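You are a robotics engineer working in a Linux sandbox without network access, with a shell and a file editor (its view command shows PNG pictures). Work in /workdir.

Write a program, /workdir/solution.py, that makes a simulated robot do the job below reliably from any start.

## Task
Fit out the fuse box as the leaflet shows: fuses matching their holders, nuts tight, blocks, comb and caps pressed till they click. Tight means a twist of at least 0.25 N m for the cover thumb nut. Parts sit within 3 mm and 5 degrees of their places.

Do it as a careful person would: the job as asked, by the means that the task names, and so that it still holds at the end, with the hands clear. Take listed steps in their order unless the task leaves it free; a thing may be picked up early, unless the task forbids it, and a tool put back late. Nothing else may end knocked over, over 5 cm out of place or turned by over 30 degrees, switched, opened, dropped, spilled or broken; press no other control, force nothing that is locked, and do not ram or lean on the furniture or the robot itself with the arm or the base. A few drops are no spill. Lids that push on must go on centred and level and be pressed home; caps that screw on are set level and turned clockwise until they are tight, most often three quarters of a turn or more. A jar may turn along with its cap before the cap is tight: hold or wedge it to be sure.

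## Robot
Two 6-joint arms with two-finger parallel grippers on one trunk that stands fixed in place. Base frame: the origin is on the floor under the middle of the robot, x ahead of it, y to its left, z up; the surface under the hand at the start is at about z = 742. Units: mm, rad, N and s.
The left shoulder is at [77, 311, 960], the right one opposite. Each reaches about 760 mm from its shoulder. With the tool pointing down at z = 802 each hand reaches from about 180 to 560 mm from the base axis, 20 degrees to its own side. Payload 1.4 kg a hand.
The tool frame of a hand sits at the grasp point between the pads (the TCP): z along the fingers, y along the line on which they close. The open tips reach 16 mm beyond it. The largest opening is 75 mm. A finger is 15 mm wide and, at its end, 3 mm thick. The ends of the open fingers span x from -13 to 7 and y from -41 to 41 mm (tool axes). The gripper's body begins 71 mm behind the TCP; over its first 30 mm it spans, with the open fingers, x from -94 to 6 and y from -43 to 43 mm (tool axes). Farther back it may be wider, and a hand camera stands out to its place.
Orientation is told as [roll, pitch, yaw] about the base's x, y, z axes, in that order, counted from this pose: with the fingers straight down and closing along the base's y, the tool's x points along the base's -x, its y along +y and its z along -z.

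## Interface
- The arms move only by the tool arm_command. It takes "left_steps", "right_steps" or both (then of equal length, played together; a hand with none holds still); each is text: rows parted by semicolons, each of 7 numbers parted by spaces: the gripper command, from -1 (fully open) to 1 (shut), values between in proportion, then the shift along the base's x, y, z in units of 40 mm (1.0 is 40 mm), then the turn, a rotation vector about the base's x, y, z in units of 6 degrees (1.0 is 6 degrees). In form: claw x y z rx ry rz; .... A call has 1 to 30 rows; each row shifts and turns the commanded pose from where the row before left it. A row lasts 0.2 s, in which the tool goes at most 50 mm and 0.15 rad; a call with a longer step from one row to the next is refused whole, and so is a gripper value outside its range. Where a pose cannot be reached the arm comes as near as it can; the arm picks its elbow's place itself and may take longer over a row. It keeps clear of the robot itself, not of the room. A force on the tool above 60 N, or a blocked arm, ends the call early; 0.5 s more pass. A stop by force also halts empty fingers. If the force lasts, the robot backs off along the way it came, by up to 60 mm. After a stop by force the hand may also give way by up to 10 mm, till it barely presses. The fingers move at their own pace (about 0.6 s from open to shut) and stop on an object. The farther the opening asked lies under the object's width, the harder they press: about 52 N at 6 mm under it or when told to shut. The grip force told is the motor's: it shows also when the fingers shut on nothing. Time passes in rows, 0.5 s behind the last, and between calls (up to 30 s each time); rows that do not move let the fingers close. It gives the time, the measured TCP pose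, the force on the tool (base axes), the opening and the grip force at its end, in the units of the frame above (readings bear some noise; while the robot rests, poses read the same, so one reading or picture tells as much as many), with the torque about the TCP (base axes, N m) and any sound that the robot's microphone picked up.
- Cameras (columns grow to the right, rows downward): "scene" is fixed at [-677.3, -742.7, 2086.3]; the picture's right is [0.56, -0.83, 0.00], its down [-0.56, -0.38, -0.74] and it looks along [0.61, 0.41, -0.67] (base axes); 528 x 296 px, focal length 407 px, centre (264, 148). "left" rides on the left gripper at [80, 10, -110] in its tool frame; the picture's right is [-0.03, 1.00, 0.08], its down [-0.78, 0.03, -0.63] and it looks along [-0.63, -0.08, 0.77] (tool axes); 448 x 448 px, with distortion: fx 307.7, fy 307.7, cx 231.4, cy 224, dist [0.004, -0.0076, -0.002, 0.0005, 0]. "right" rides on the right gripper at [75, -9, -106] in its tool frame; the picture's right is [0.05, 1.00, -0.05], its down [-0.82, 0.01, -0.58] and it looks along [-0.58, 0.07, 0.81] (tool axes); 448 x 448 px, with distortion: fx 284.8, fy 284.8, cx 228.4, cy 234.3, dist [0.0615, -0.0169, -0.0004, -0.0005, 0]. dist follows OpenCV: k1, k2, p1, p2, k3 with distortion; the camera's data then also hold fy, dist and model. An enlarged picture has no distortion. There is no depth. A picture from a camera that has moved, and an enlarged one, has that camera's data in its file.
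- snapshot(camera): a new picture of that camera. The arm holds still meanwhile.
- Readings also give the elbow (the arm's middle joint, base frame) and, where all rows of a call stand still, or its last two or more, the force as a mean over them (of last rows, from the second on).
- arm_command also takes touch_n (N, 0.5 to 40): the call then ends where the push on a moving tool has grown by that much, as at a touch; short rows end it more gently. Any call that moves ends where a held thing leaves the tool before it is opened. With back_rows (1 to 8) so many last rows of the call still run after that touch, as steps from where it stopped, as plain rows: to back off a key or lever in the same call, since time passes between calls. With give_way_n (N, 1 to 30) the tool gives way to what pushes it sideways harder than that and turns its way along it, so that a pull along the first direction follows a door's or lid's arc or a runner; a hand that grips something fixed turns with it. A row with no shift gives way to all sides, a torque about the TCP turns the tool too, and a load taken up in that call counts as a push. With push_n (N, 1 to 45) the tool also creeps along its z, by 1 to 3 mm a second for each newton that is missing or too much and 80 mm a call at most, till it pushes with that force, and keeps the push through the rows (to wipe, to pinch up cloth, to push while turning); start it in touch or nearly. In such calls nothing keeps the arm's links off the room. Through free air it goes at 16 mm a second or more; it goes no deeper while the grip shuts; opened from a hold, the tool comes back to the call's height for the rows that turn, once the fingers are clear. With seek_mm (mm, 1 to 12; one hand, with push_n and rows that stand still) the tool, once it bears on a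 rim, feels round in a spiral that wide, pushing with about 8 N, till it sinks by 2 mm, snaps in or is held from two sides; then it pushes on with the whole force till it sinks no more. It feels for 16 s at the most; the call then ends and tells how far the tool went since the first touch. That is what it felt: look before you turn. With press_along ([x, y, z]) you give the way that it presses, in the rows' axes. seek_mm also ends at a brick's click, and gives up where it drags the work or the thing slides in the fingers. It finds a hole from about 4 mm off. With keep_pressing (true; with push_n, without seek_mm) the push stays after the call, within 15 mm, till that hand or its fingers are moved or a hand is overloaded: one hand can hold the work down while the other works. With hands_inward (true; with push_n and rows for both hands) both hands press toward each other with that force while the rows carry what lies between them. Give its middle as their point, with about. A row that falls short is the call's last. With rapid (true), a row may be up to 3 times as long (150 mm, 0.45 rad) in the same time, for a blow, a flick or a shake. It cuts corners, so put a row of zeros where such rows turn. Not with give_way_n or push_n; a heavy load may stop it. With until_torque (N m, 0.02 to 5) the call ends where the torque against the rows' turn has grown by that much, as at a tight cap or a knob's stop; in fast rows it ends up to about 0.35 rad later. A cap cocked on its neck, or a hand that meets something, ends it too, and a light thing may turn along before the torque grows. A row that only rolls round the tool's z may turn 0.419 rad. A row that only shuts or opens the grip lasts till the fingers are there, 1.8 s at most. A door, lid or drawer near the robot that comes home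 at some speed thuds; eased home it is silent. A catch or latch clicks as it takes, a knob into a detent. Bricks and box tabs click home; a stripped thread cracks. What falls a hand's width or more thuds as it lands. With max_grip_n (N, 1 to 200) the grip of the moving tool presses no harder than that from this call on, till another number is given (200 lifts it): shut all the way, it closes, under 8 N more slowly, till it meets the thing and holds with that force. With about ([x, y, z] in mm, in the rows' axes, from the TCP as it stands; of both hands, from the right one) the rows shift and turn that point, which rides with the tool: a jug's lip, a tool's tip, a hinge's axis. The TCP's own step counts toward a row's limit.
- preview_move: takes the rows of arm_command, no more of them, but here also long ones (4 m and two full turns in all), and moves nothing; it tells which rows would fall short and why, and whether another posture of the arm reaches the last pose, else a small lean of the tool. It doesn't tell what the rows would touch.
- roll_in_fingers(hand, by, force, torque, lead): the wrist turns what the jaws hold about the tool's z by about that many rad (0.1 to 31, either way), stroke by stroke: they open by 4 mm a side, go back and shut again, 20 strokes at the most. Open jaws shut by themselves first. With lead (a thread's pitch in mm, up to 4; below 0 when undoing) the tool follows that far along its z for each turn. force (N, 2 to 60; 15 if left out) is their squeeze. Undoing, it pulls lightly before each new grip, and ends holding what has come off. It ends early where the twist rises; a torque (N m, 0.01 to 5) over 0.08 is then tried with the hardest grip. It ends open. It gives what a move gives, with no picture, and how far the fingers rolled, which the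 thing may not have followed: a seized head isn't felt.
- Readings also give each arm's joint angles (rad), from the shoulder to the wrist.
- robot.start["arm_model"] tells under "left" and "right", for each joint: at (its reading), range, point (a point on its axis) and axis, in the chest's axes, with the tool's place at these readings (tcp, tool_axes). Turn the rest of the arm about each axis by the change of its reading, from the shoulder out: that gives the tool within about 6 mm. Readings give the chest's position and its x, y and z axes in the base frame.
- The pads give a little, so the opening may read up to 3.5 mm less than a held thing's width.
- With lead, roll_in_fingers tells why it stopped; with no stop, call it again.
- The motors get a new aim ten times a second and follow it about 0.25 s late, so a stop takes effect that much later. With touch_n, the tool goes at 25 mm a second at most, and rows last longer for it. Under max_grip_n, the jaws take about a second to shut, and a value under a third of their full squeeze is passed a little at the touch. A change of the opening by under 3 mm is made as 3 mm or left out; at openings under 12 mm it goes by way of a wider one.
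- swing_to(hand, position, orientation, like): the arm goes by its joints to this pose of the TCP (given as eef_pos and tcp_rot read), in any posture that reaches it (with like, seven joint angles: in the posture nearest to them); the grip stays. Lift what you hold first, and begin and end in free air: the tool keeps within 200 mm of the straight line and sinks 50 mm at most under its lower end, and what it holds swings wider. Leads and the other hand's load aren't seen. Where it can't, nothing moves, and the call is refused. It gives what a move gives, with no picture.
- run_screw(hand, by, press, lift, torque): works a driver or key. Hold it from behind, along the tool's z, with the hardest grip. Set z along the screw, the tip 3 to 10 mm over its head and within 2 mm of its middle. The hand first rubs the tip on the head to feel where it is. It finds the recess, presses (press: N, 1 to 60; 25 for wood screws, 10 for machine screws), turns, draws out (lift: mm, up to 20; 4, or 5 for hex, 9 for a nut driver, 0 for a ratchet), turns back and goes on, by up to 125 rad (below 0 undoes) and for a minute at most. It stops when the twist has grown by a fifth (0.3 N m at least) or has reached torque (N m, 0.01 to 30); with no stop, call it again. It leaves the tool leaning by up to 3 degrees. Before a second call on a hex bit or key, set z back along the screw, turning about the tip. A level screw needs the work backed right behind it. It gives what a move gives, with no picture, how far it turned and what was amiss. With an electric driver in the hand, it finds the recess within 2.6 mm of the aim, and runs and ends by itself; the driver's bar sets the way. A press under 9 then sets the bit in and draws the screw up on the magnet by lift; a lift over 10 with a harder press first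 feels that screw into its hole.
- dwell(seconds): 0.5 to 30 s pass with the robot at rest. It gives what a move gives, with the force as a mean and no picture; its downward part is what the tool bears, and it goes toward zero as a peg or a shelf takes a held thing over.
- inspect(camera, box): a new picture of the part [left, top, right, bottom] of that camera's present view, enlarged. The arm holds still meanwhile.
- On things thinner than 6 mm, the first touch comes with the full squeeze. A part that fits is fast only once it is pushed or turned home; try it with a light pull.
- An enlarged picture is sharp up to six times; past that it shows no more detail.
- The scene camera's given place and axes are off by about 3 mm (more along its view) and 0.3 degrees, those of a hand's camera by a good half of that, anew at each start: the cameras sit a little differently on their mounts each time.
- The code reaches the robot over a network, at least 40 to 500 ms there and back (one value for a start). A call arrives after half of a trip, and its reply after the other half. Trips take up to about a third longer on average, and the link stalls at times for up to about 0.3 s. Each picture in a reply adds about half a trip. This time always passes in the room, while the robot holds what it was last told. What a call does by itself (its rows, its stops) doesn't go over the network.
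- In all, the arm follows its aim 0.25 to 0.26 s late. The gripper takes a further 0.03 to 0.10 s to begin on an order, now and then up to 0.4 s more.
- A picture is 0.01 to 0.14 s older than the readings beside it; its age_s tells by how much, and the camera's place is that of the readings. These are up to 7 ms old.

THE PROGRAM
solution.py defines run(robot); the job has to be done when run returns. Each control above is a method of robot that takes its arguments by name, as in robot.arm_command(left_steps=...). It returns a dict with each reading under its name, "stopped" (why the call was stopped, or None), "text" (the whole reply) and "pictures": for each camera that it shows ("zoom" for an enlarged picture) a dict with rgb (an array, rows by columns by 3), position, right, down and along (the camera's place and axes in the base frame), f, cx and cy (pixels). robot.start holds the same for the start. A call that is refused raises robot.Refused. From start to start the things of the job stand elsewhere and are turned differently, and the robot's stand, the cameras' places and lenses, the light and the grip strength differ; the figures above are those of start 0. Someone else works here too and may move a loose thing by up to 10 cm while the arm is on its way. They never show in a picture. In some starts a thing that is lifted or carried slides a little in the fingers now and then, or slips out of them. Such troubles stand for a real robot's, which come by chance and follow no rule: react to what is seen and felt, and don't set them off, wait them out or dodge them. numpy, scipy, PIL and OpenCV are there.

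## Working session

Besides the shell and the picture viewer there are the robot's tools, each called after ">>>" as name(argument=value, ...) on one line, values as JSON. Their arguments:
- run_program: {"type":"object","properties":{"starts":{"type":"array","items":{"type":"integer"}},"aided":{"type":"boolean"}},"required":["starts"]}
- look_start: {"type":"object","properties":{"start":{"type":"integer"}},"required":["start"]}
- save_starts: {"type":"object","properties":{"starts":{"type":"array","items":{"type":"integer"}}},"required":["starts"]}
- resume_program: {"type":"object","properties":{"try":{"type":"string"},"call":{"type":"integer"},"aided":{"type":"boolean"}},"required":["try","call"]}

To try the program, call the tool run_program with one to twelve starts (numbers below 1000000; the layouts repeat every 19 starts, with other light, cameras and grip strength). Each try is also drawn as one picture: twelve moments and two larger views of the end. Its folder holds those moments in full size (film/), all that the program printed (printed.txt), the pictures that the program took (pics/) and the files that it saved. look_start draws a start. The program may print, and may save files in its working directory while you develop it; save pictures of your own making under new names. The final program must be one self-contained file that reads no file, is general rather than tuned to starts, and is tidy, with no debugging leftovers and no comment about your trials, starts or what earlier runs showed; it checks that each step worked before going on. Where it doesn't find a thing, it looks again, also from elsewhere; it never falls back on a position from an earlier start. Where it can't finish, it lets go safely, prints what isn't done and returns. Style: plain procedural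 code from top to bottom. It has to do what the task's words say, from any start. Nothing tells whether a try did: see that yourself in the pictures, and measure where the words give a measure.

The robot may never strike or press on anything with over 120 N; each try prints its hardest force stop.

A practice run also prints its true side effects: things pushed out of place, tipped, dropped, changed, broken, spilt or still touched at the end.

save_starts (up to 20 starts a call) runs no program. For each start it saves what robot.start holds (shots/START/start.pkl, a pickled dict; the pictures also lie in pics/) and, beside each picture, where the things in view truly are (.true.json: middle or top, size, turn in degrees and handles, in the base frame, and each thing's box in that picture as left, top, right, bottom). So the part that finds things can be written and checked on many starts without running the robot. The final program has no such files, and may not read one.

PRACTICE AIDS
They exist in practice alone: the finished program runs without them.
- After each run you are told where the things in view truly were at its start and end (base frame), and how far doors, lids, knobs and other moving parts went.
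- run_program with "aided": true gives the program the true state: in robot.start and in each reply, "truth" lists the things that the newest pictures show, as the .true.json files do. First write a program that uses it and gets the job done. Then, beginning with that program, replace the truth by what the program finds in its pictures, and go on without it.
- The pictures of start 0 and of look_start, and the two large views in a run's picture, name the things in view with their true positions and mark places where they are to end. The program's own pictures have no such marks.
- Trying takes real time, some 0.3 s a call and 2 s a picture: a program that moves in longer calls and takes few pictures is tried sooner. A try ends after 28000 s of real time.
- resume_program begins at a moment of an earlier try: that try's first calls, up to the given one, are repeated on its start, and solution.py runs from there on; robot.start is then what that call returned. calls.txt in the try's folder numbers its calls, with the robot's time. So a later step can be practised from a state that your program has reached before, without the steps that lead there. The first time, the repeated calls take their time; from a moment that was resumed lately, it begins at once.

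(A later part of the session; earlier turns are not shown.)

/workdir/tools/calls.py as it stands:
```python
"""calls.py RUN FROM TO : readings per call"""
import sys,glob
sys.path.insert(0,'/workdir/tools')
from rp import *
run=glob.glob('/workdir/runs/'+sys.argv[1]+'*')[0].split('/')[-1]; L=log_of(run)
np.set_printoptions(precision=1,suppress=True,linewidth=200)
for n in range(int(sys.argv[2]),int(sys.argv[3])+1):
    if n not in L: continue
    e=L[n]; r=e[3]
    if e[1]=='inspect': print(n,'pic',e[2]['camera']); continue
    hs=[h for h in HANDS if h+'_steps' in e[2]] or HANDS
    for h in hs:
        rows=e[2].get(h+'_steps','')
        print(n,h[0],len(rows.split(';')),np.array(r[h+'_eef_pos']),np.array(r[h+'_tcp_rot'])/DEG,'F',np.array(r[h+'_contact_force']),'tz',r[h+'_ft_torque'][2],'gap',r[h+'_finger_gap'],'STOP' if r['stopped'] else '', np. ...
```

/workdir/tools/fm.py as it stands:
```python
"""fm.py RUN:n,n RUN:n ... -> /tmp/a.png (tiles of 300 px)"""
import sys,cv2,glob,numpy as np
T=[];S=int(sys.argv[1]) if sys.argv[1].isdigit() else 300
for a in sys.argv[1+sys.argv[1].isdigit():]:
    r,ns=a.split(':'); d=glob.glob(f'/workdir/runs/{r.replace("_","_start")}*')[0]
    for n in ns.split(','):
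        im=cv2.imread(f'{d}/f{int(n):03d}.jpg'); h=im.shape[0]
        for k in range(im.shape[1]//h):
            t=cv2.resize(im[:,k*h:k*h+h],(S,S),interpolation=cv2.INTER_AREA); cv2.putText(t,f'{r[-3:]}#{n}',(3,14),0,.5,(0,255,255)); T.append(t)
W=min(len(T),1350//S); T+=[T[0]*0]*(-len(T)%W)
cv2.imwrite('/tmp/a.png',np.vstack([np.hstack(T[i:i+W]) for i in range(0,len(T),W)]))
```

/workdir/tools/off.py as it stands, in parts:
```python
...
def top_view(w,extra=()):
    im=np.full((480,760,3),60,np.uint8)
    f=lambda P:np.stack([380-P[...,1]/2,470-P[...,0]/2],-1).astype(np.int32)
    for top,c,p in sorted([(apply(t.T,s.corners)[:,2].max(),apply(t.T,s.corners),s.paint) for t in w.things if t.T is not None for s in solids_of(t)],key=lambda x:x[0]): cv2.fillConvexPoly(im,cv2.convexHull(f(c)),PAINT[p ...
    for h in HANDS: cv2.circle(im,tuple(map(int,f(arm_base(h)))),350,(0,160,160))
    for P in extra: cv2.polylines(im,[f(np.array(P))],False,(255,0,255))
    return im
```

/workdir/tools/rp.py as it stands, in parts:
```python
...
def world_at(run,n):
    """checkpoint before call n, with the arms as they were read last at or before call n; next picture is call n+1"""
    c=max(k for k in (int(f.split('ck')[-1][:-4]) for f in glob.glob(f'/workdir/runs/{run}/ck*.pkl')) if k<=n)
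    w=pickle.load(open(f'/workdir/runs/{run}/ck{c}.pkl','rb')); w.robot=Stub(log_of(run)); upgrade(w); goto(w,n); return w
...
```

```bash
cd /workdir && cat tools/lg.sh; tools/lg.sh 046_start309 0 400 'LEG|MISS|TROU|SLIDE|DRAG|dragged|closed|again|exam|found' | cut -c1-220; echo; tools/lg.sh 046_start313 0 430 'LEG|MISS|TROU|SLIDE|DRAG|dragged|closed|again|found' | cut -c1-220
```

```text
#!/bin/bash
# lg.sh RUN FROM TO [regex]
cat /workdir/runs/$1*/log.txt | awk -v a=${2:-0} -v b=${3:-99999} '($1+0>=a && $1+0<=b) || ($1+0==0 && b==99999)' | grep -E "${4:-.}" | grep -v '^    ' | cut -c1-150
124 cove examine .89 [665 -245 763] [0.3 -0.9 -0.4] .79 flat #1
126 bhold examine .73 [410 -10.2 751] [0.2 0.6 -0.7] .56 flat #2
129 rhold examine .91 [547 257 768] [1.8 -1.0 -1.3] .83 flat #3
131 ghold examine .91 [570 359 752] [0.9 2.5 -1.0] .83 flat #4
133 yhold examine .98 [379 233 751] [-0.8 0.0 0.9] .90 flat #5
135 isol examine .75 [437 400 758] [2.2 -1.3 -0.1] .61 flat #6
137 comb examine .75 [778 377 745] [-0.9 2.5 -1.9] .53 flat #7
139 bfuse examine .91 [728 12.7 759] [-1.2 6.4 0.4] .61 flat #8
141 rfuse examine .81 [489 129 759] [-0.0 -1.0 0.4] .58 flat #9
143 gfuse examine .81 [452 76 759] [0.5 0.6 0.2] .45 flat #10
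145 yfuse examine .93 [391 97 759] [0.2 0.2 0.2] .75 flat #11
148 cap examine .94 [414 -133 751] [0.1 -0.8 -0.3] .73 flat #12
150 cap examine .91 [392 -211 751] [-0.5 -3.6 -0.3] .63 flat #13
152 cap examine .97 [525 -289 751] [-0.4 0.4 0.1] .76 flat #14
154 cap examine .86 [577 -380 751] [-0.3 -3.0 -0.3] .58 flat #15
156 nut examine .71 [512 -167 747] [-0.5 0.1 0.4] .60 flat #16
158 nut examine .75 [710 -404 747] [-1.5 -2.7 -0.1] .49 flat #17
195 bhold LEG right 2.1 table 5.0 43.2 [412 -9.0] 
198 bhold examine .98 [412 -9.0 749] [1.9 -0.4 -0.8] .92 flat #18
202 bhold again 1.1 .98 [0.1 -0.5 -0.8] #19
207 bhold closed 42.5 43.2 [0.2 0.1 0.2 0.8 -0.3 1.5] 
219 bhold examine .98 [358 -380 749] [-0.0 1.2 -1.2] .93 flat #22
221 bhold examine .81 [358 -379 749] [-2.4 1.4 -1.3] .73 flat #23
221 yfuse LEG left .07 table .00 9.8 [393 98] 
224 yfuse examine .92 [393 98 757] [1.0 -0.5 0.2] .71 flat #24
232 yfuse closed 9.0 9.8 [-0.3 -0.0 -0.2 0.2 2.0 2.2] 
245 yfuse examine .94 [360 380 757] [-0.7 1.0 -0.0] .82 flat #27
245 gfuse LEG left .09 table .00 9.8 [455 77] 
248 gfuse examine .78 [455 77 757] [0.8 -0.4 0.0] .42 flat #28
255 gfuse closed 9.0 9.8 [-0.2 0.0 0.2 -0.3 0.6 0.8] 
272 gfuse examine .85 [300 350 757] [1.1 0.9 -0.0] .38 flat #31
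272 rfuse LEG left .09 table .00 9.8 [491 129] 
275 rfuse examine .80 [491 129 757] [0.1 -0.5 -0.4] .47 flat #32
280 rfuse again 1.2 .80 [1.1 2.0 0.0] #33
282 rfuse closed 9.0 9.8 [0.2 0.0 0.2 -0.4 -0.6 2.8] 
295 rfuse examine .71 [329 441 757] [-0.5 0.3 -0.1] .27 flat #36
295 box SLIDE -150.3 ('left', array([ 0.42, -0.01, -0.91])) 
301  dragged [0.5 1.1 -1.7] [-0.1 -0.2 0.3] [0.4 -0.8 0.1] 
302  dragged [-3.2 0.1 -0.3] [-1.8 -0.2 0.4] [6.9 -4.0 -0.6] 
303  dragged [-4.3 -0.9 0.5] [-3.9 0.1 0.3] [11.8 -4.7 -2.2] 
304  dragged [-7.2 -0.6 -0.8] [-5.8 0.3 0.5] [3.8 1.1 -1.1] 
305  dragged [-12.2 -0.6 1.1] [-7.1 0.6 0.3] [3.1 2.4 3.1] 
306  dragged [-18.1 -0.1 3.7] [-8.4 0.7 -0.5] [13.0 -3.6 0.9] 
307  dragged [-26.1 1.0 4.5] [-9.2 0.7 -1.4] [5.0 3.2 3.3] 
308  dragged [-34 1.1 6.8] [-10.0 0.7 -2.7] [10.4 -0.4 3.7] 
309  dragged [-41 1.2 7.5] [-10.9 0.8 -4.0] [11.3 -0.9 6.8] 
310  dragged [-48 1.4 7.5] [-11.9 0.9 -4.0] [7.0 2.5 6.1] 
311  dragged [-54 1.2 8.3] [-13.2 1.0 -4.0] [11.7 0.0 8.9] 
315 box found .78 [1.2 -1.8 112 0.3] #37
315 box SLIDE -112.2 ('left', array([ 0.26, -0.  , -0.97])) 
319  dragged [1.1 0.2 0.2] [-0.2 -0.0 -0.0] [2.0 -1.5 -0.5] 
320  dragged [0.4 -1.0 1.2] [-2.5 0.2 -0.3] [4.3 -1.3 -0.1] 
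321  dragged [-1.9 -0.4 0.4] [-4.4 0.3 -0.4] [6.1 -2.1 0.6] 
322  dragged [-3.5 -1.1 0.7] [-6.5 0.5 -0.5] [12.0 -3.0 0.4] 
323  dragged [-9.0 -0.7 1.4] [-7.8 0.7 -0.8] [1.3 4.2 0.9] 
324  dragged [-15.1 -0.7 3.6] [-9.0 0.9 -1.5] [9.4 -1.9 3.4] 
325  dragged [-23.5 0.1 5.6] [-9.7 0.9 -2.6] [11.1 -2.2 4.5] 
326  dragged [-31 0.5 5.8] [-10.5 0.9 -3.8] [9.4 2.0 7.7] 
327  dragged [-39 0.8 7.0] [-11.3 0.9 -4.0] [10.9 -1.8 8.1] 
328  dragged [-47 0.9 7.9] [-12.1 0.8 -4.0] [11.7 -0.1 8.9] 
329  dragged [-55 0.7 8.7] [-13.0 0.8 -4.0] [13.6 -0.8 5.7] 
333 box found .72 [1.3 -3.1 66 0.4] #38
333 box SLIDE -66.4 ('left', array([ 0.17,  0.  , -0.98])) 
338  dragged [-0.1 0.7 -1.0] [0.0 -0.1 0.2] [-7.1 4.3 0.5] 
339  dragged [-1.7 -1.0 -0.8] [-2.1 0.0 0.4] [7.7 -3.1 -0.3] 
340  dragged [-4.1 -0.8 -1.0] [-4.0 0.1 0.6] [5.7 -1.7 0.5] 
341  dragged [-6.3 -1.3 -1.0] [-5.9 0.4 0.8] [4.1 1.3 -1.4] 
342  dragged [-11.1 -1.2 0.7] [-7.4 0.6 0.6] [5.8 1.1 0.0] 
343  dragged [-18.8 -0.4 2.8] [-8.2 0.6 0.1] [3.2 2.6 1.5] 
344  dragged [-25.7 -0.5 4.4] [-9.3 0.6 -0.8] [6.8 1.3 5.5] 
345  dragged [-33 -0.3 5.6] [-10.1 0.6 -1.9] [9.6 -1.1 5.9] 
346  dragged [-43 -0.7 6.8] [-10.7 0.6 -3.3] [10.8 -0.9 6.6] 
347  dragged [-49 -0.3 7.0] [-11.7 0.6 -4.0] [11.4 -1.4 8.2] 
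348  dragged [-56 -0.4 6.5] [-12.9 0.5 -4.0] [12.4 -0.7 9.1] 
349  dragged [-66 0.2 6.4] [-13.2 0.3 -4.0] [14.0 -0.2 8.8] 
350  dragged [-71 0.1 6.5] [-13.0 0.1 -4.0] [13.2 1.0 10.6] 
354 box found .70 [1.2 -1.9 7.3 0.3] #39
354 bfuse LEG left 11.6 table 58.2 21 [731 15.5] 
358 bfuse examine .60 [731 15.4 757] [0.6 4.2 0.1] .45 flat #40
367 bfuse again .60 .55 [0.2 -5.4 -1.3] #41
372 bfuse closed .00 21 [0.2 0.3 0.1 2.4 -2.4 1.5] 
372  TROUBLE the fingers closed to 0.0 mm, not on the blue fuse @ make_room deliver pick_up close_on 
383 box found .72 [-0.3 1.0 -1.2 0.2] #42
383 bfuse LEG left 11.6 table 58.2 21 [732 19.6] 
387 bfuse examine .26 [731 19.8 757] [5.2 -0.7 -0.4] .00 flat #43
393 bfuse examine .30 [748 2.1 757] [2.5 -0.4 0.3] .00 flat #44
396 bfuse examine .28 [756 -6.0 744] [0.7 16.2 0.0] .00 flat #45
399 bfuse examine .55 [751 0.3 743] [-0.1 -2.5 0.1] .18 flat #46
399 bfuse LEG left inf table 62.0 13 [751 -2.2] 
399  TROUBLE no hand reaches the blue fuse @ make_room deliver free_up 

197 isol LEG left 2.1 table .00 46.1 [370 157] 
207 isol closed 46.1 46.1 [-0.0 0.1 -0.5 1.0 0.7 2.2] 
223 rhold LEG right 2.1 table 5.0 46.1 [402 -9.4] 
231 rhold again 1.1 .97 [-0.5 -0.0 -0.7] #23
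236 rhold closed 46.1 46.1 [-0.1 0.4 -0.0 0.1 0.2 0.1] 
251 cap LEG right .08 table .00 19.7 [416 -100] 
259 cap closed 18.9 19.7 [0.1 0.1 -0.0 0.4 -0.5 0.7] 
270 box SLIDE -130.5 ('left', array([ 0.34,  0.01, -0.94])) 
276  dragged [-0.8 0.6 -2.0] [0.2 -0.1 0.4] [2.3 -1.5 2.1] 
277  dragged [-1.5 -1.1 -0.1] [-2.1 0.1 0.4] [9.1 -3.7 -1.1] 
278  dragged [-4.2 -0.9 -0.8] [-4.0 0.2 0.6] [-3.0 4.8 -0.9] 
279  dragged [-5.2 -1.7 0.1] [-6.2 0.5 0.6] [9.9 -3.6 -0.4] 
280  dragged [-7.9 -1.7 0.5] [-8.0 0.7 0.5] [10.9 -4.3 -1.7] 
281  dragged [-12.2 -1.7 1.7] [-9.6 1.0 0.1] [4.8 3.0 0.0] 
282  dragged [-17.9 -1.9 4.4] [-10.8 1.3 -0.8] [12.2 -1.9 3.6] 
283  dragged [-23.5 -1.2 4.7] [-12.1 1.4 -1.7] [6.0 1.1 3.0] 
284  dragged [-30 -0.8 5.9] [-13.2 1.4 -2.9] [8.6 1.6 5.2] 
285  dragged [-36 -0.5 6.7] [-14.5 1.4 -4.0] [14.5 -0.9 6.9] 
286  dragged [-42 -0.1 5.8] [-15.6 1.2 -4.0] [17.2 -1.3 4.3] 
287  dragged [-47 -0.4 6.2] [-17.0 1.1 -4.0] [18.1 0.0 8.4] 
288  dragged [-57 -0.1 7.6] [-17.5 0.9 -4.0] [13.0 2.0 8.4] 
289  dragged [-64 -1.2 9.0] [-18.4 0.9 -4.0] [17.0 0.8 9.9] 
293 box found .69 [1.9 -4.7 85 0.3] #31
293 box SLIDE -84.9 ('left', array([ 0.17,  0.01, -0.98])) 
298  dragged [-1.4 0.3 -1.3] [0.3 -0.1 0.3] [0.6 0.9 0.9] 
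299  dragged [-1.2 -1.9 -1.3] [-2.1 0.2 0.5] [5.4 -2.6 -0.5] 
300  dragged [-3.7 -1.8 -1.7] [-4.1 0.4 0.9] [4.0 0.1 -0.7] 
301  dragged [-4.8 -2.0 -1.6] [-6.3 0.6 1.2] [2.7 2.0 -0.7] 
302  dragged [-5.4 -2.8 -1.0] [-8.6 1.0 1.4] [11.6 -3.6 -0.3] 
303  dragged [-12.0 -2.4 0.8] [-9.7 1.3 1.2] [5.1 2.6 -2.1] 
304  dragged [-18.5 -1.4 3.4] [-10.8 1.4 0.5] [4.8 3.5 -0.6] 
305  dragged [-25.9 -1.0 6.7] [-11.7 1.2 -0.8] [15.0 -3.8 2.9] 
306  dragged [-31 -0.4 7.0] [-13.0 0.9 -2.2] [9.1 2.4 4.1] 
307  dragged [-33 -1.6 7.5] [-15.0 0.8 -3.7] [18.1 -1.6 4.4] 
308  dragged [-38 -1.4 6.1] [-16.4 0.6 -4.0] [14.1 4.7 8.0] 
309  dragged [-46 -1.6 6.5] [-17.3 0.4 -4.0] [17.7 -0.4 6.6] 
310  dragged [-54 -2.5 6.9] [-17.9 0.3 -4.0] [17.2 0.3 10.2] 
311  dragged [-63 -3.4 7.7] [-18.6 0.3 -4.0] [17.1 -0.1 8.7] 
312  dragged [-74 -4.4 8.5] [-18.8 0.4 -4.0] [18.4 0.2 6.3] 
316 box found .66 [1.5 -2.5 23.6 0.4] #32
316 box SLIDE -23.6 ('left', array([ 0.,  0., -1.])) 
324  dragged [-0.4 0.5 -0.0] [0.1 -0.1 0.0] [3.2 -1.2 0.5] 
325  dragged [-2.8 -0.9 -1.8] [-1.8 -0.1 0.4] [5.3 -1.9 0.5] 
326  dragged [-4.3 -0.8 -2.2] [-3.9 -0.2 0.8] [-1.1 4.5 -0.2] 
327  dragged [-4.9 -1.6 -1.4] [-6.2 -0.1 1.1] [10.4 -2.5 -2.8] 
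328  dragged [-5.8 -1.9 -1.5] [-8.4 0.0 1.4] [9.6 -1.7 -1.6] 
329  dragged [-11.4 -2.7 0.9] [-9.7 0.3 1.2] [11.2 -0.5 1.3] 
330  dragged [-19.4 -2.6 3.2] [-10.6 0.4 0.5] [10.4 1.3 2.0] 
331  dragged [-24.0 -3.0 3.6] [-11.3 0.6 -0.2] [10.3 2.0 2.6] 
332  dragged [-25.4 -2.5 4.1] [-11.7 0.7 -1.0] [11.8 0.6 3.3] 
336 box found .64 [0.8 -1.3 6.0 0.2] #33
336 nut LEG left inf table 58.7 29 [739 -72] 
336 nut DRAG [-80 -40 0.0] right [0.8 0.4 -0.5] [17.1 8.6 11.2] 
344  dragged [-1.8 -1.4 -3.7] [0.4 0.3 -2.0] [5.7 1.7 -0.5] 
345  dragged [-12.2 -4.4 -4.7] [0.3 -0.1 -2.0] [8.9 4.0 -2.7] 
346  dragged [-23.3 -11.0 -9.6] [0.5 -0.1 -2.0] [4.1 1.1 0.1] 
347  dragged [-35 -17.5 -10.7] [0.6 -0.0 -2.0] [3.7 1.5 -0.7] 
348  dragged [-46 -22.5 -9.9] [0.7 -0.1 -2.0] [4.8 1.4 -0.9] 
349  dragged [-58 -27.7 -12.9] [1.0 -0.2 -2.0] [4.1 2.1 -0.5] 
350  dragged [-70 -33 -13.7] [1.4 -0.4 -2.0] [-2.9 -1.0 2.8] 
351  dragged [-80 -43 -13.0] [1.4 0.2 -2.0] [3.7 1.0 -1.3] 
352  dragged [-87 -44 -12.8] [1.6 0.4 -2.0] [4.3 0.9 -1.8] 
360 nut LEG right 3.0 table 50.0 25.8 [690 -63] 
369 nut again .72 .72 [2.2 2.9 0.0] #36
374 nut closed 24.8 25.8 [-0.1 0.0 -0.1 1.6 0.5 0.9] 
388 comb LEG left 11.6 table 46.0 8 [769 296] 
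388 comb DRAG [-20.0 40 0.0] left [0.8 -0.0 -0.6] [13.9 -27.7 -0.6] 
394  dragged [-2.2 1.4 -3.0] [0.4 -0.3 -2.0] [-0.1 -0.3 2.4] 
395  dragged [-4.6 5.1 -2.8] [0.1 1.2 -2.0] [-1.6 -0.5 2.9] 
396  dragged [-6.3 9.4 -2.3] [-0.3 2.7 -2.0] [7.9 -1.3 -0.7] 
397  dragged [-8.9 19.5 -2.8] [-0.6 2.9 -2.0] [2.0 -3.5 2.0] 
398  dragged [-14.7 33 -2.6] [-0.7 2.4 -2.0] [3.5 -3.2 2.8] 
399  dragged [-19.1 44 -2.5] [-1.1 2.2 -2.0] [3.8 -2.3 1.3] 
400  dragged [-21.6 46 -3.1] [-1.3 2.0 -2.0] [-4.8 -0.8 3.3] 
408 comb LEG left 10.6 table 46.0 8 [769 333] 
408 comb DRAG [-20.0 0.0 0.0] left [0.8 -0.2 -0.5] [19.9 0.0 4.5] 
415  dragged [-2.1 1.7 -4.1] [0.4 -0.3 -2.0] [2.8 1.0 2.6] 
416  dragged [-12.0 -0.6 -3.1] [0.0 -0.2 -2.0] [6.3 0.0 1.5] 
417  dragged [-23.0 -1.3 -3.2] [-0.2 0.0 -2.0] [1.1 -0.2 0.9] 
418  dragged [-25.6 1.8 -3.1] [-0.3 -0.3 -2.0] [9.0 0.1 -0.6] 
426 comb LEG left inf table 56.4 27 [743 323] 
426  TROUBLE no hand reaches the comb @ make_room deliver free_up 
```

```bash
cd /workdir && tools/fm.py 380 046_309:40,41,43,46 >/dev/null; tools/calls.py 046_start309 354 374 j | cut -c1-220; ls runs/046_start309/ck* runs/046_start313/ck*; cat /tmp/t7.py; cat tools/rp.py | head -70
```

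```text
runs/046_start309/ck195.pkl
runs/046_start309/ck221.pkl
runs/046_start309/ck245.pkl
runs/046_start309/ck272.pkl
runs/046_start309/ck354.pkl
runs/046_start309/ck383.pkl
runs/046_start309/ck387.pkl
runs/046_start309/ck406.pkl
runs/046_start309/ck413.pkl
runs/046_start309/ck420.pkl
runs/046_start309/ck427.pkl
runs/046_start309/ck434.pkl
runs/046_start309/ck441.pkl
runs/046_start309/ck448.pkl
runs/046_start309/ck455.pkl
runs/046_start313/ck197.pkl
runs/046_start313/ck223.pkl
runs/046_start313/ck251.pkl
runs/046_start313/ck336.pkl
runs/046_start313/ck354.pkl
runs/046_start313/ck388.pkl
runs/046_start313/ck402.pkl
runs/046_start313/ck420.pkl
runs/046_start313/ck433.pkl
runs/046_start313/ck440.pkl
runs/046_start313/ck447.pkl
runs/046_start313/ck454.pkl
runs/046_start313/ck461.pkl
runs/046_start313/ck468.pkl
runs/046_start313/ck475.pkl
runs/046_start313/ck482.pkl
runs/046_start313/ck489.pkl
import sys; sys.path[:0]=['/workdir/tools']
from rp import *
import lib,time
lib.log=lambda *a,**k:None
def dr(w,a,s,m,o,p):
    global M; M=m-6*unit(m); print('  drag',m.round(),a.hand,s[:3,2].round(2),s[:3,1].round(2),p,'q2',joints_for(a,s)[0][2].round(2),apply(s,14*EZ)-centre_of(t))
lib.drag=dr
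for run,n in (('045_start294',372),('044_start275',327),('045_start298',264),('045_start290',371)):
    w=world_at(run,n); t=thing(w,'comb'); print(run)
    if '294' in run: thing(w,'rack').T=thing(world_at('044_start275',327),'rack').T
    for k in range(5):
        T=t.T; leg=next_leg(w,t,None); d=length((centre_of(t)-arm_base('left'))[:2]); print(centre_of(t)[:2].round(),round(d),leg.cost)
        if d<680 and leg.cost<np.inf or not draw_nearer(w,t,20*(leg.cost<np.inf)): break
        t.T=shift(M)@T
from sv import *
import lib,glob
class Stub:
    class Refused(Exception): pass
    def __init__(s,L): s.L=L; s.n=0
    def inspect(s,**kw):
        s.n+=1; assert s.L[s.n][1]=='inspect',(s.n,s.L[s.n][1])
        return {'pictures':{'zoom':decode(dict(s.L[s.n][3]['pictures']['zoom']))}}
_L={}
def log_of(run):
    if run not in _L: _L[run]={e[0]:e for e in load('/workdir/runs/'+run,False)}
    return _L[run]
def world_at(run,n):
    """checkpoint before call n, with the arms as they were read last at or before call n; next picture is call n+1"""
    c=max(k for k in (int(f.split('ck')[-1][:-4]) for f in glob.glob(f'/workdir/runs/{run}/ck*.pkl')) if k<=n)
    w=pickle.load(open(f'/workdir/runs/{run}/ck{c}.pkl','rb')); w.robot=Stub(log_of(run)); upgrade(w); goto(w,n); return w
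def goto(w,n):
    L=w.robot.L; w.robot.n=n
    while 'left_eef_pos' not in L[n][3]: n-=1
    o=LOG[0]; LOG[0]=open(os.devnull,'w'); take_in(w,L[n][3]); LOG[0]=o
def view_at(w,n):
    goto(w,n-1); return picture(w,w.arms[HANDS.index(w.robot.L[n][2]['camera'])])
def truth_at(L,n):
    while 'truth' not in L[n][3]: n-=1
    t=L[n][3]['truth']; return t['things'] if isinstance(t,dict) else t
def thing(w,kind,colour=None): return [t for t in w.things if t.kind==kind and (colour is None or t.colour==colour)][0]bash: tools/fm.py: Permission denied
bash: tools/calls.py: Permission denied
```

View /tmp/a.png

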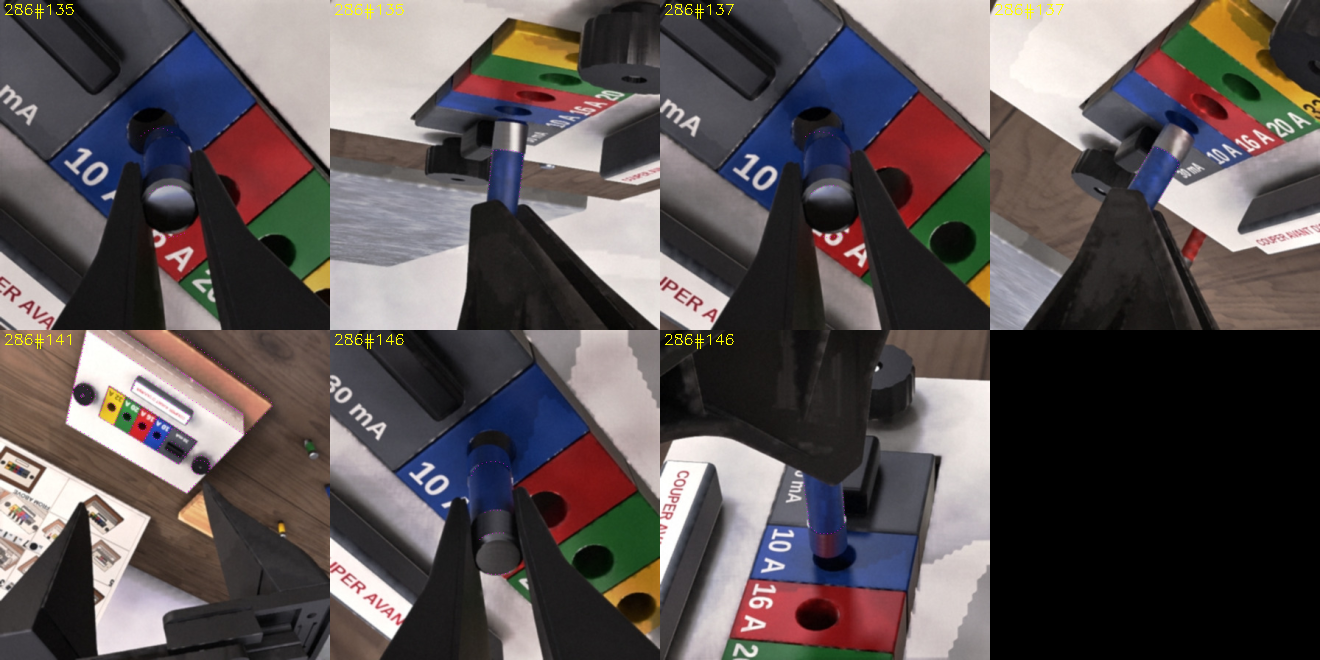

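```bash
cd /workdir && python3 tools/fm.py 380 046_309:40,41,43,46 >/dev/null; python3 tools/calls.py 046_start309 354 374 j | cut -c1-220; cat tools/off.py | head -50
```

```text
354 pic left
355 l 16 [722.   20.1 820.9] [ 43.2 -52.3 -84.2] F [-3.   0.9  0.7] tz 0.01 gap 55.8  [0.39, 1.32, 0.0, 0.75, -0.02, 1.38, -0.58]
356 l 1 [722.6  21.4 821.3] [ 43.3 -52.3 -84.3] F [-2.8  0.8 -0.1] tz -0.02 gap 55.8  [0.39, 1.32, 0.0, 0.75, -0.02, 1.38, -0.58]
357 l 1 [722.7  22.  821. ] [ 43.3 -52.4 -84.7] F [ 1.8 -0.2  0.7] tz -0.01 gap 55.8  [0.38, 1.32, 0.0, 0.75, -0.02, 1.37, -0.58]
358 pic left
359 l 2 [721.6  22.1 818. ] [ 42.9 -52.4 -84.8] F [ 0.6 -1.5  0.2] tz 0.02 gap 40.6  [0.38, 1.32, 0.0, 0.76, -0.03, 1.36, -0.59]
360 l 6 [721.4  27.2 783.3] [ 37.3 -50.4 -76.8] F [-6.1  2.1  1.2] tz -0.02 gap 40.6  [0.39, 1.43, 0.0, 0.61, 0.07, 1.42, -0.55]
361 l 1 [720.9  27.6 782.4] [ 37.2 -50.3 -76.7] F [ 2.8 -1.6 -0.5] tz -0.01 gap 40.6  [0.39, 1.43, 0.0, 0.62, 0.07, 1.42, -0.55]
362 l 1 [719.8  26.8 782.8] [ 37.  -50.2 -76.2] F [-3.2  1.4 -0.3] tz 0.0 gap 40.6  [0.39, 1.42, 0.0, 0.62, 0.06, 1.43, -0.55]
363 l 1 [721.3  27.3 787.7] [ 37.6 -50.4 -76.7] F [-9.1  4.1  1.9] tz 0.04 gap 40.6  [0.39, 1.41, 0.0, 0.63, 0.06, 1.43, -0.55]
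364 l 1 [723.1  24.9 794.1] [ 38.5 -50.8 -77.4] F [-2.   1.   0.2] tz -0.02 gap 40.6  [0.39, 1.41, 0.0, 0.61, 0.07, 1.43, -0.55]
365 l 1 [723.8  24.1 794.9] [ 38.9 -50.9 -77.7] F [ 2.5 -1.   1.4] tz -0.02 gap 40.6  [0.39, 1.41, 0.0, 0.61, 0.06, 1.43, -0.55]
366 l 1 [722.4  25.2 791.1] [ 38.3 -50.7 -77.2] F [-1.8  0.5  0.4] tz -0.03 gap 40.6  [0.39, 1.42, 0.0, 0.62, 0.06, 1.43, -0.55]
367 pic left
368 l 1 [720.4  26.1 777. ] [ 37.3 -50.2 -76.4] F [-2.9  1.2  0.3] tz 0.0 gap 40.6  [0.39, 1.44, 0.0, 0.61, 0.06, 1.43, -0.55]
369 l 1 [723.9  25.3 779.9] [ 39.  -50.8 -78. ] F [ 3.7 -1.1  0.4] tz 0.02 gap 40.6  [0.39, 1.45, 0.0, 0.6, 0.04, 1.43, -0.56]
370 l 1 [723.2  27.5 775.7] [ 38.  -50.6 -77.1] F [-10.5   4.9   2.7] tz 0.0 gap 40.6  [0.39, 1.45, 0.0, 0.6, 0.05, 1.43, -0.55]
371 l 1 [722.1  24.5 776.1] [ 37.9 -50.4 -77.1] F [-8.2  3.3  1.9] tz 0.01 gap 40.6  [0.39, 1.46, 0.0, 0.58, 0.06, 1.43, -0.55]
372 l 2 [720.9  24.9 772.8] [ 37.5 -50.2 -76.8] F [-3.7  0.9  0.3] tz -0.03 gap 0.0  [0.39, 1.46, 0.0, 0.59, 0.06, 1.43, -0.55]
373 l 1 [720.9  24.9 772.8] [ 37.5 -50.2 -76.8] F [-2.4  0.5  1.8] tz -0.05 gap 0.0  [0.39, 1.46, 0.0, 0.59, 0.06, 1.43, -0.55]
373 r 1 [ 173.6 -592.1 1086.5] [ -0.3 -24.7 -68. ] F [ 0.4 -0.7  0.2] tz 0.0 gap 74.5  [-1.2, 0.0, 0.0, 1.4, 1.3, 1.57, -0.01]
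374 l 1 [720.9  24.9 772.8] [ 37.5 -50.2 -76.8] F [-2.8  1.2  0.6] tz 0.0 gap 0.0  [0.39, 1.46, 0.0, 0.59, 0.06, 1.43, -0.55]
374 r 1 [ 173.6 -592.1 1086.5] [ -0.3 -24.7 -68. ] F [ 0.5 -1.   0.6] tz 0.05 gap 74.5  [-1.2, 0.0, 0.0, 1.4, 1.3, 1.57, -0.01]
from sv import *
def old_world(s):
    w=pickle.load(open(f'/workdir/v/L{s}.pkl','rb'))
    for a in w.arms: a.bias=0.
    for t in w.things: t.seat=None
    return upgrade(w)
def top_view(w,extra=()):
    im=np.full((480,760,3),60,np.uint8)
    f=lambda P:np.stack([380-P[...,1]/2,470-P[...,0]/2],-1).astype(np.int32)
    for top,c,p in sorted([(apply(t.T,s.corners)[:,2].max(),apply(t.T,s.corners),s.paint) for t in w.things if t.T is not None for s in solids_of(t)],key=lambda x:x[0]): cv2.fillConvexPoly(im,cv2.convexHull(f(c)),PAINT[p][::-1])
    for h in HANDS: cv2.circle(im,tuple(map(int,f(arm_base(h)))),350,(0,160,160))
    for P in extra: cv2.polylines(im,[f(np.array(P))],False,(255,0,255))
    return im
```

View /tmp/a.png

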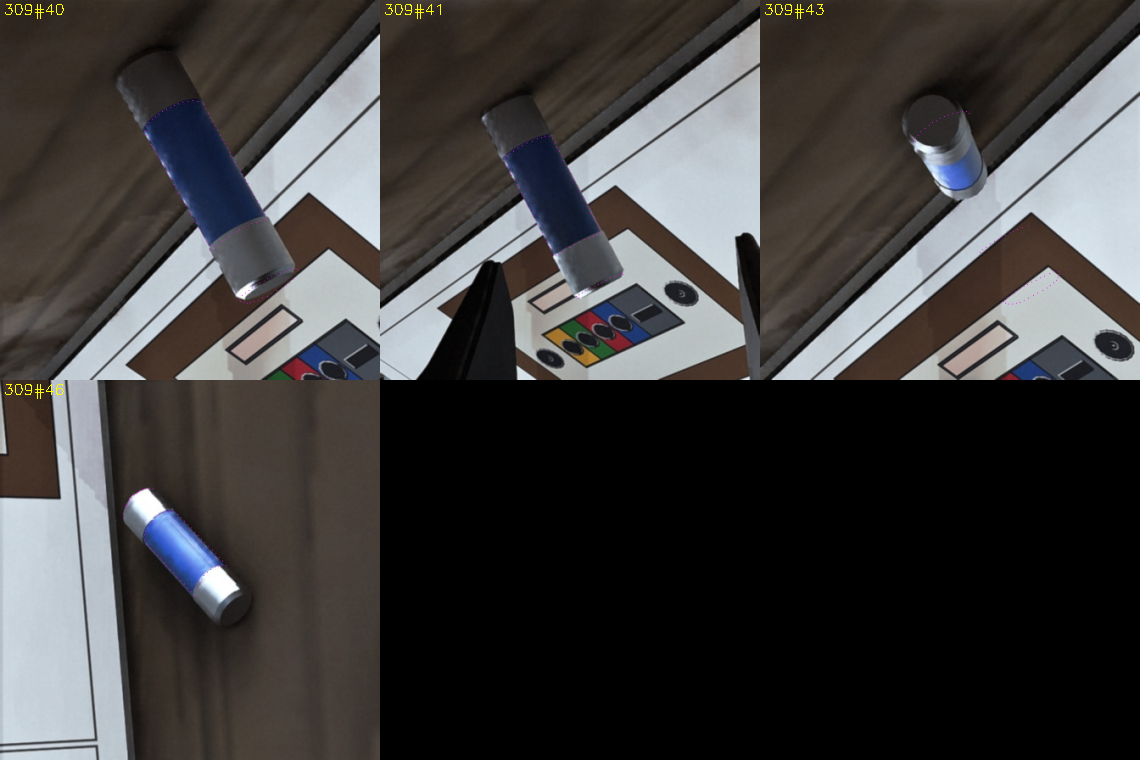

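```bash
cd /workdir && for d in runs/0[34]*_start*; do n=${d##*start}; L=$((n%19)); if [ $L = 5 ]; then echo "== $d"; grep -E "bfuse (LEG|DRAG|closed|again)|comb (LEG|DRAG|closed)" $d/log.txt | head -14 | cut -c1-130; fi; done;  for d in runs/0[34]*_start*; do n=${d##*start}; L=$((n%19)); if [ $L = 9 ]; then echo "== $d"; grep -E "comb (LEG|DRAG|closed)" $d/log.txt | head -10 | cut -c1-130; fi; done
cat > /tmp/t8.py <<'E'
import sys; sys.path[:0]=['/workdir/tools']
from rp import *
from off import top_view
a=top_view(world_at('046_start309',354)); b=top_view(world_at('046_start313',388)); c=top_view(world_at('046_start313',433)); d=top_view(world_at('046_start309',406))
cv2.imwrite('/tmp/a.png',np.vstack([np.hstack([a,d]),np.hstack([b,c])]))
E
python3 /tmp/t8.py
```

```text
== runs/035_start195
325 bfuse LEG left 6.0 table 58.7 18 [724 17.4] 
334 bfuse LEG left 5.9 table 58.7 18 [723 15.1] 
341 bfuse closed .00 18 [-0.0 -0.2 0.2 0.7 -0.7 0.9] 
353 bfuse LEG left 5.9 table 58.7 18 [723 15.1] 
368 bfuse LEG left inf table 62.0 13 [744 6.6] 
368 bfuse DRAG [-85 85 0.0] left [0.8 -0.2 -0.6] [0.0 0.0 10.3] 
388 bfuse LEG left inf table 62.0 13 [726 -42] 
388 bfuse DRAG [-87 -23.3 0.0] right [0.7 0.2 -0.7] [0.0 0.0 9.3] 
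404 bfuse LEG left inf table 62.0 13 [724 -45] 
404 bfuse DRAG [-156 -90 0.0] right [0.7 -0.0 -0.7] [0.0 0.0 10.4] 
421 bfuse LEG left inf table 62.0 13 [724 -45] 
421 bfuse DRAG [-156 -90 0.0] right [0.7 -0.0 -0.7] [0.0 0.0 10.4] 
440 bfuse LEG left inf table 62.0 13 [703 -101] 
466 bfuse LEG right 8.3 table 46.0 12 [703 -101] 
== runs/041_start214
455 bfuse LEG left 6.0 table 58.7 18 [725 16.4] 
471 bfuse closed 8.7 18 [0.0 0.2 0.1 2.7 -0.5 2.0] 
482 bfuse LEG left 6.1 table 58.7 18 [726 15.0] 
535 bfuse LEG left inf table 62.0 13 [731 19.9] 
535 bfuse DRAG [-60 -80 0.0] left [0.8 -0.1 -0.6] [19.9 26.5 -0.3] 
564 bfuse LEG left inf table 62.0 13 [722 -6.3] 
564 bfuse DRAG [-60 -60 0.0] left [0.6 -0.6 -0.5] [15.6 15.6 7.1] 
590 bfuse LEG left inf table 62.0 13 [724 -12.1] 
590 bfuse DRAG [-60 -80 0.0] left [0.7 -0.5 -0.5] [17.7 23.6 3.4] 
623 bfuse LEG left inf table 62.0 13 [728 -20.2] 
623 bfuse DRAG [-60 0.0 0.0] right [0.8 0.2 -0.6] [23.0 0.0 4.2] 
648 bfuse LEG left inf table 62.0 13 [676 -15.4] 
648 bfuse DRAG [-20.0 -20.0 0.0] left [0.7 -0.2 -0.7] [20.7 20.7 -0.4] 
675 bfuse LEG right 5.3 table 45.0 9.8 [668 -37] 
== runs/043_start233
329 bfuse LEG left 8.3 table 62.0 21 [733 16.2] 
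341 bfuse again .74 .62 [-0.5 0.2 0.4] #38
345 bfuse closed .00 21 [0.1 0.6 -0.1 4.1 -1.6 0.8] 
356 comb LEG left inf table 56.4 25 [783 378] 
356 comb DRAG [-140 180 0.0] left [0.9 -0.1 -0.5] [14.5 -18.6 6.9] 
391 comb LEG left 7.3 table 42.3 7 [647 562] 
403 comb closed 4.6 7 [0.2 -0.5 -0.3 -0.6 -0.9 1.5] 
786 comb LEG left 5.8 hand 25.0 5.8 [276 513] 
797 comb closed 4.6 5.8 [0.1 0.1 0.1 0.4 -0.1 0.4] 
809 comb closed 8.7 9.4 [0.0 0.2 -0.1 -0.0 1.4 0.6] 
1250 bfuse LEG left inf seat 179.9 9.8 [732 17.6] 
1250 bfuse DRAG [-80 20.0 0.0] left [0.8 -0.4 -0.5] [18.4 -4.6 15.5] 
1273 bfuse LEG left inf table 62.0 13 [748 3.1] 
1280 bfuse LEG left inf table 62.0 13 [748 3.1] 
== runs/044_start271
309 bfuse LEG left 10.5 table 58.2 21 [722 20.3] 
316 bfuse again .65 .55 [2.6 -2.8 -1.5] #37
318 bfuse closed .00 21 [0.1 0.3 0.1 2.7 -1.9 0.6] 
329 bfuse LEG left 11.3 table 58.2 21 [723 21.3] 
341 bfuse LEG left inf table 62.0 13 [721 -18.3] 
341 bfuse DRAG [-60 120 0.0] right [0.6 0.5 -0.6] [14.1 -28.3 -0.3] 
371 bfuse LEG left inf table 62.0 13 [726 -4.7] 
371 bfuse DRAG [-100 80 0.0] right [0.8 0.1 -0.6] [23.0 -18.4 5.7] 
398 bfuse LEG left inf table 62.0 13 [720 7.7] 
398 bfuse DRAG [-80 60 0.0] right [0.8 0.1 -0.6] [23.5 -17.6 3.1] 
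427 bfuse LEG left inf table 62.0 13 [717 19.6] 
427 bfuse DRAG [-80 60 0.0] right [0.8 0.3 -0.6] [20.5 -15.4 6.4] 
453 bfuse LEG left inf table 62.0 13 [718 23.0] 
453 bfuse DRAG [-80 60 0.0] left [0.8 -0.1 -0.6] [20.4 -15.3 5.7] 
== runs/045_start290
345 bfuse LEG left 11.6 table 58.2 21 [731 16.0] 
352 bfuse again .51 .65 [1.0 -0.8 -0.4] #38
357 bfuse closed 9.0 21 [-0.5 -0.9 0.2 -5.5 3.1 -1.0] 
371 comb LEG left inf table 56.4 25 [785 380] 
378 comb LEG left inf table 56.4 25 [785 380] 
385 comb LEG left inf table 56.4 25 [785 380] 
392 comb LEG left inf table 56.4 25 [785 380] 
399 comb LEG left inf table 56.4 25 [785 380] 
406 comb LEG left inf table 56.4 25 [785 380] 
413 comb LEG left inf table 56.4 25 [785 380] 
420 comb LEG left inf table 56.4 25 [785 380] 
427 comb LEG left inf table 56.4 25 [785 380] 
== runs/046_start309
354 bfuse LEG left 11.6 table 58.2 21 [731 15.5] 
367 bfuse again .60 .55 [0.2 -5.4 -1.3] #41
372 bfuse closed .00 21 [0.2 0.3 0.1 2.4 -2.4 1.5] 
383 bfuse LEG left 11.6 table 58.2 21 [732 19.6] 
399 bfuse LEG left inf table 62.0 13 [751 -2.2] 
406 bfuse LEG left inf table 62.0 13 [751 -2.2] 
413 bfuse LEG left inf table 62.0 13 [751 -2.2] 
420 bfuse LEG left inf table 62.0 13 [751 -2.2] 
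427 bfuse LEG left inf table 62.0 13 [751 -2.2] 
434 bfuse LEG left inf table 62.0 13 [751 -2.2] 
441 bfuse LEG left inf table 62.0 13 [751 -2.2] 
448 bfuse LEG left inf table 62.0 13 [751 -2.2] 
455 bfuse LEG left inf table 62.0 13 [751 -2.2] 
== runs/035_start199
356 comb LEG left 8.1 table 46.0 8 [769 304] 
364 comb closed 5.5 8 [-0.4 -0.5 0.3 -3.5 2.2 -0.1] 
1223 comb LEG left inf table 56.4 27 [773 325] 
1223 comb DRAG [-15.0 -26.0 0.0] left [0.7 -0.2 -0.6] [13.7 23.6 0.6] 
1243 comb LEG left 7.5 table 42.3 8 [764 298] 
== runs/036_start199
== runs/041_start218
418 comb LEG left 8.3 table 46.0 8 [772 294] 
430 comb closed 5.3 8 [-0.2 -0.4 0.2 -3.3 2.0 -1.2] 
2541 comb LEG right 4.8 hand 5.0 6.2 [283 -309] 
2554 comb closed 14.8 6.2 [-0.3 -0.0 -0.2 -0.1 1.2 0.3] 
2565 comb LEG right 5.0 hand 30.0 6.2 [285 -310] 
2573 comb closed 5.3 6.2 [-0.4 -0.1 0.0 0.4 0.2 0.1] 
2590 comb closed 9.5 10.1 [-0.1 0.2 -0.2 0.6 0.5 -0.5] 
== runs/042_start237
== runs/043_start256
360 comb LEG left inf table 56.4 27 [776 289] 
360 comb DRAG [20.0 60 0.0] left [0.8 -0.0 -0.6] [-9.7 -29.2 -0.6] 
381 comb LEG left inf table 56.4 27 [812 332] 
388 comb LEG left inf table 56.4 27 [812 332] 
395 comb LEG left inf table 56.4 27 [812 332] 
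402 comb LEG left inf table 56.4 27 [812 332] 
409 comb LEG left inf table 56.4 27 [812 332] 
416 comb LEG left inf table 56.4 27 [812 332] 
== runs/044_start275
327 comb LEG left 10.0 table 51.1 9 [772 289] 
338 comb closed 5.5 9 [-0.8 -0.8 0.2 -5.8 4.0 0.2] 
815 comb LEG right 5.4 hand 30.0 6.2 [292 -245] 
823 comb closed 5.3 6.2 [-0.1 -0.0 0.1 0.0 1.6 0.4] 
839 comb closed 9.6 10.0 [-0.3 0.3 -0.3 0.6 -0.2 -0.0] 
== runs/045_start294
372 comb LEG left 11.1 table 50.1 8 [773 290] 
385 comb closed 5.2 8 [0.1 -0.7 0.0 -3.9 1.3 0.1] 
== runs/046_start313
388 comb LEG left 11.6 table 46.0 8 [769 296] 
388 comb DRAG [-20.0 40 0.0] left [0.8 -0.0 -0.6] [13.9 -27.7 -0.6] 
408 comb LEG left 10.6 table 46.0 8 [769 333] 
408 comb DRAG [-20.0 0.0 0.0] left [0.8 -0.2 -0.5] [19.9 0.0 4.5] 
426 comb LEG left inf table 56.4 27 [743 323] 
433 comb LEG left inf table 56.4 27 [743 323] 
440 comb LEG left inf table 56.4 27 [743 323] 
447 comb LEG left inf table 56.4 27 [743 323] 
454 comb LEG left inf table 56.4 27 [743 323] 
461 comb LEG left inf table 56.4 27 [743 323] 
```

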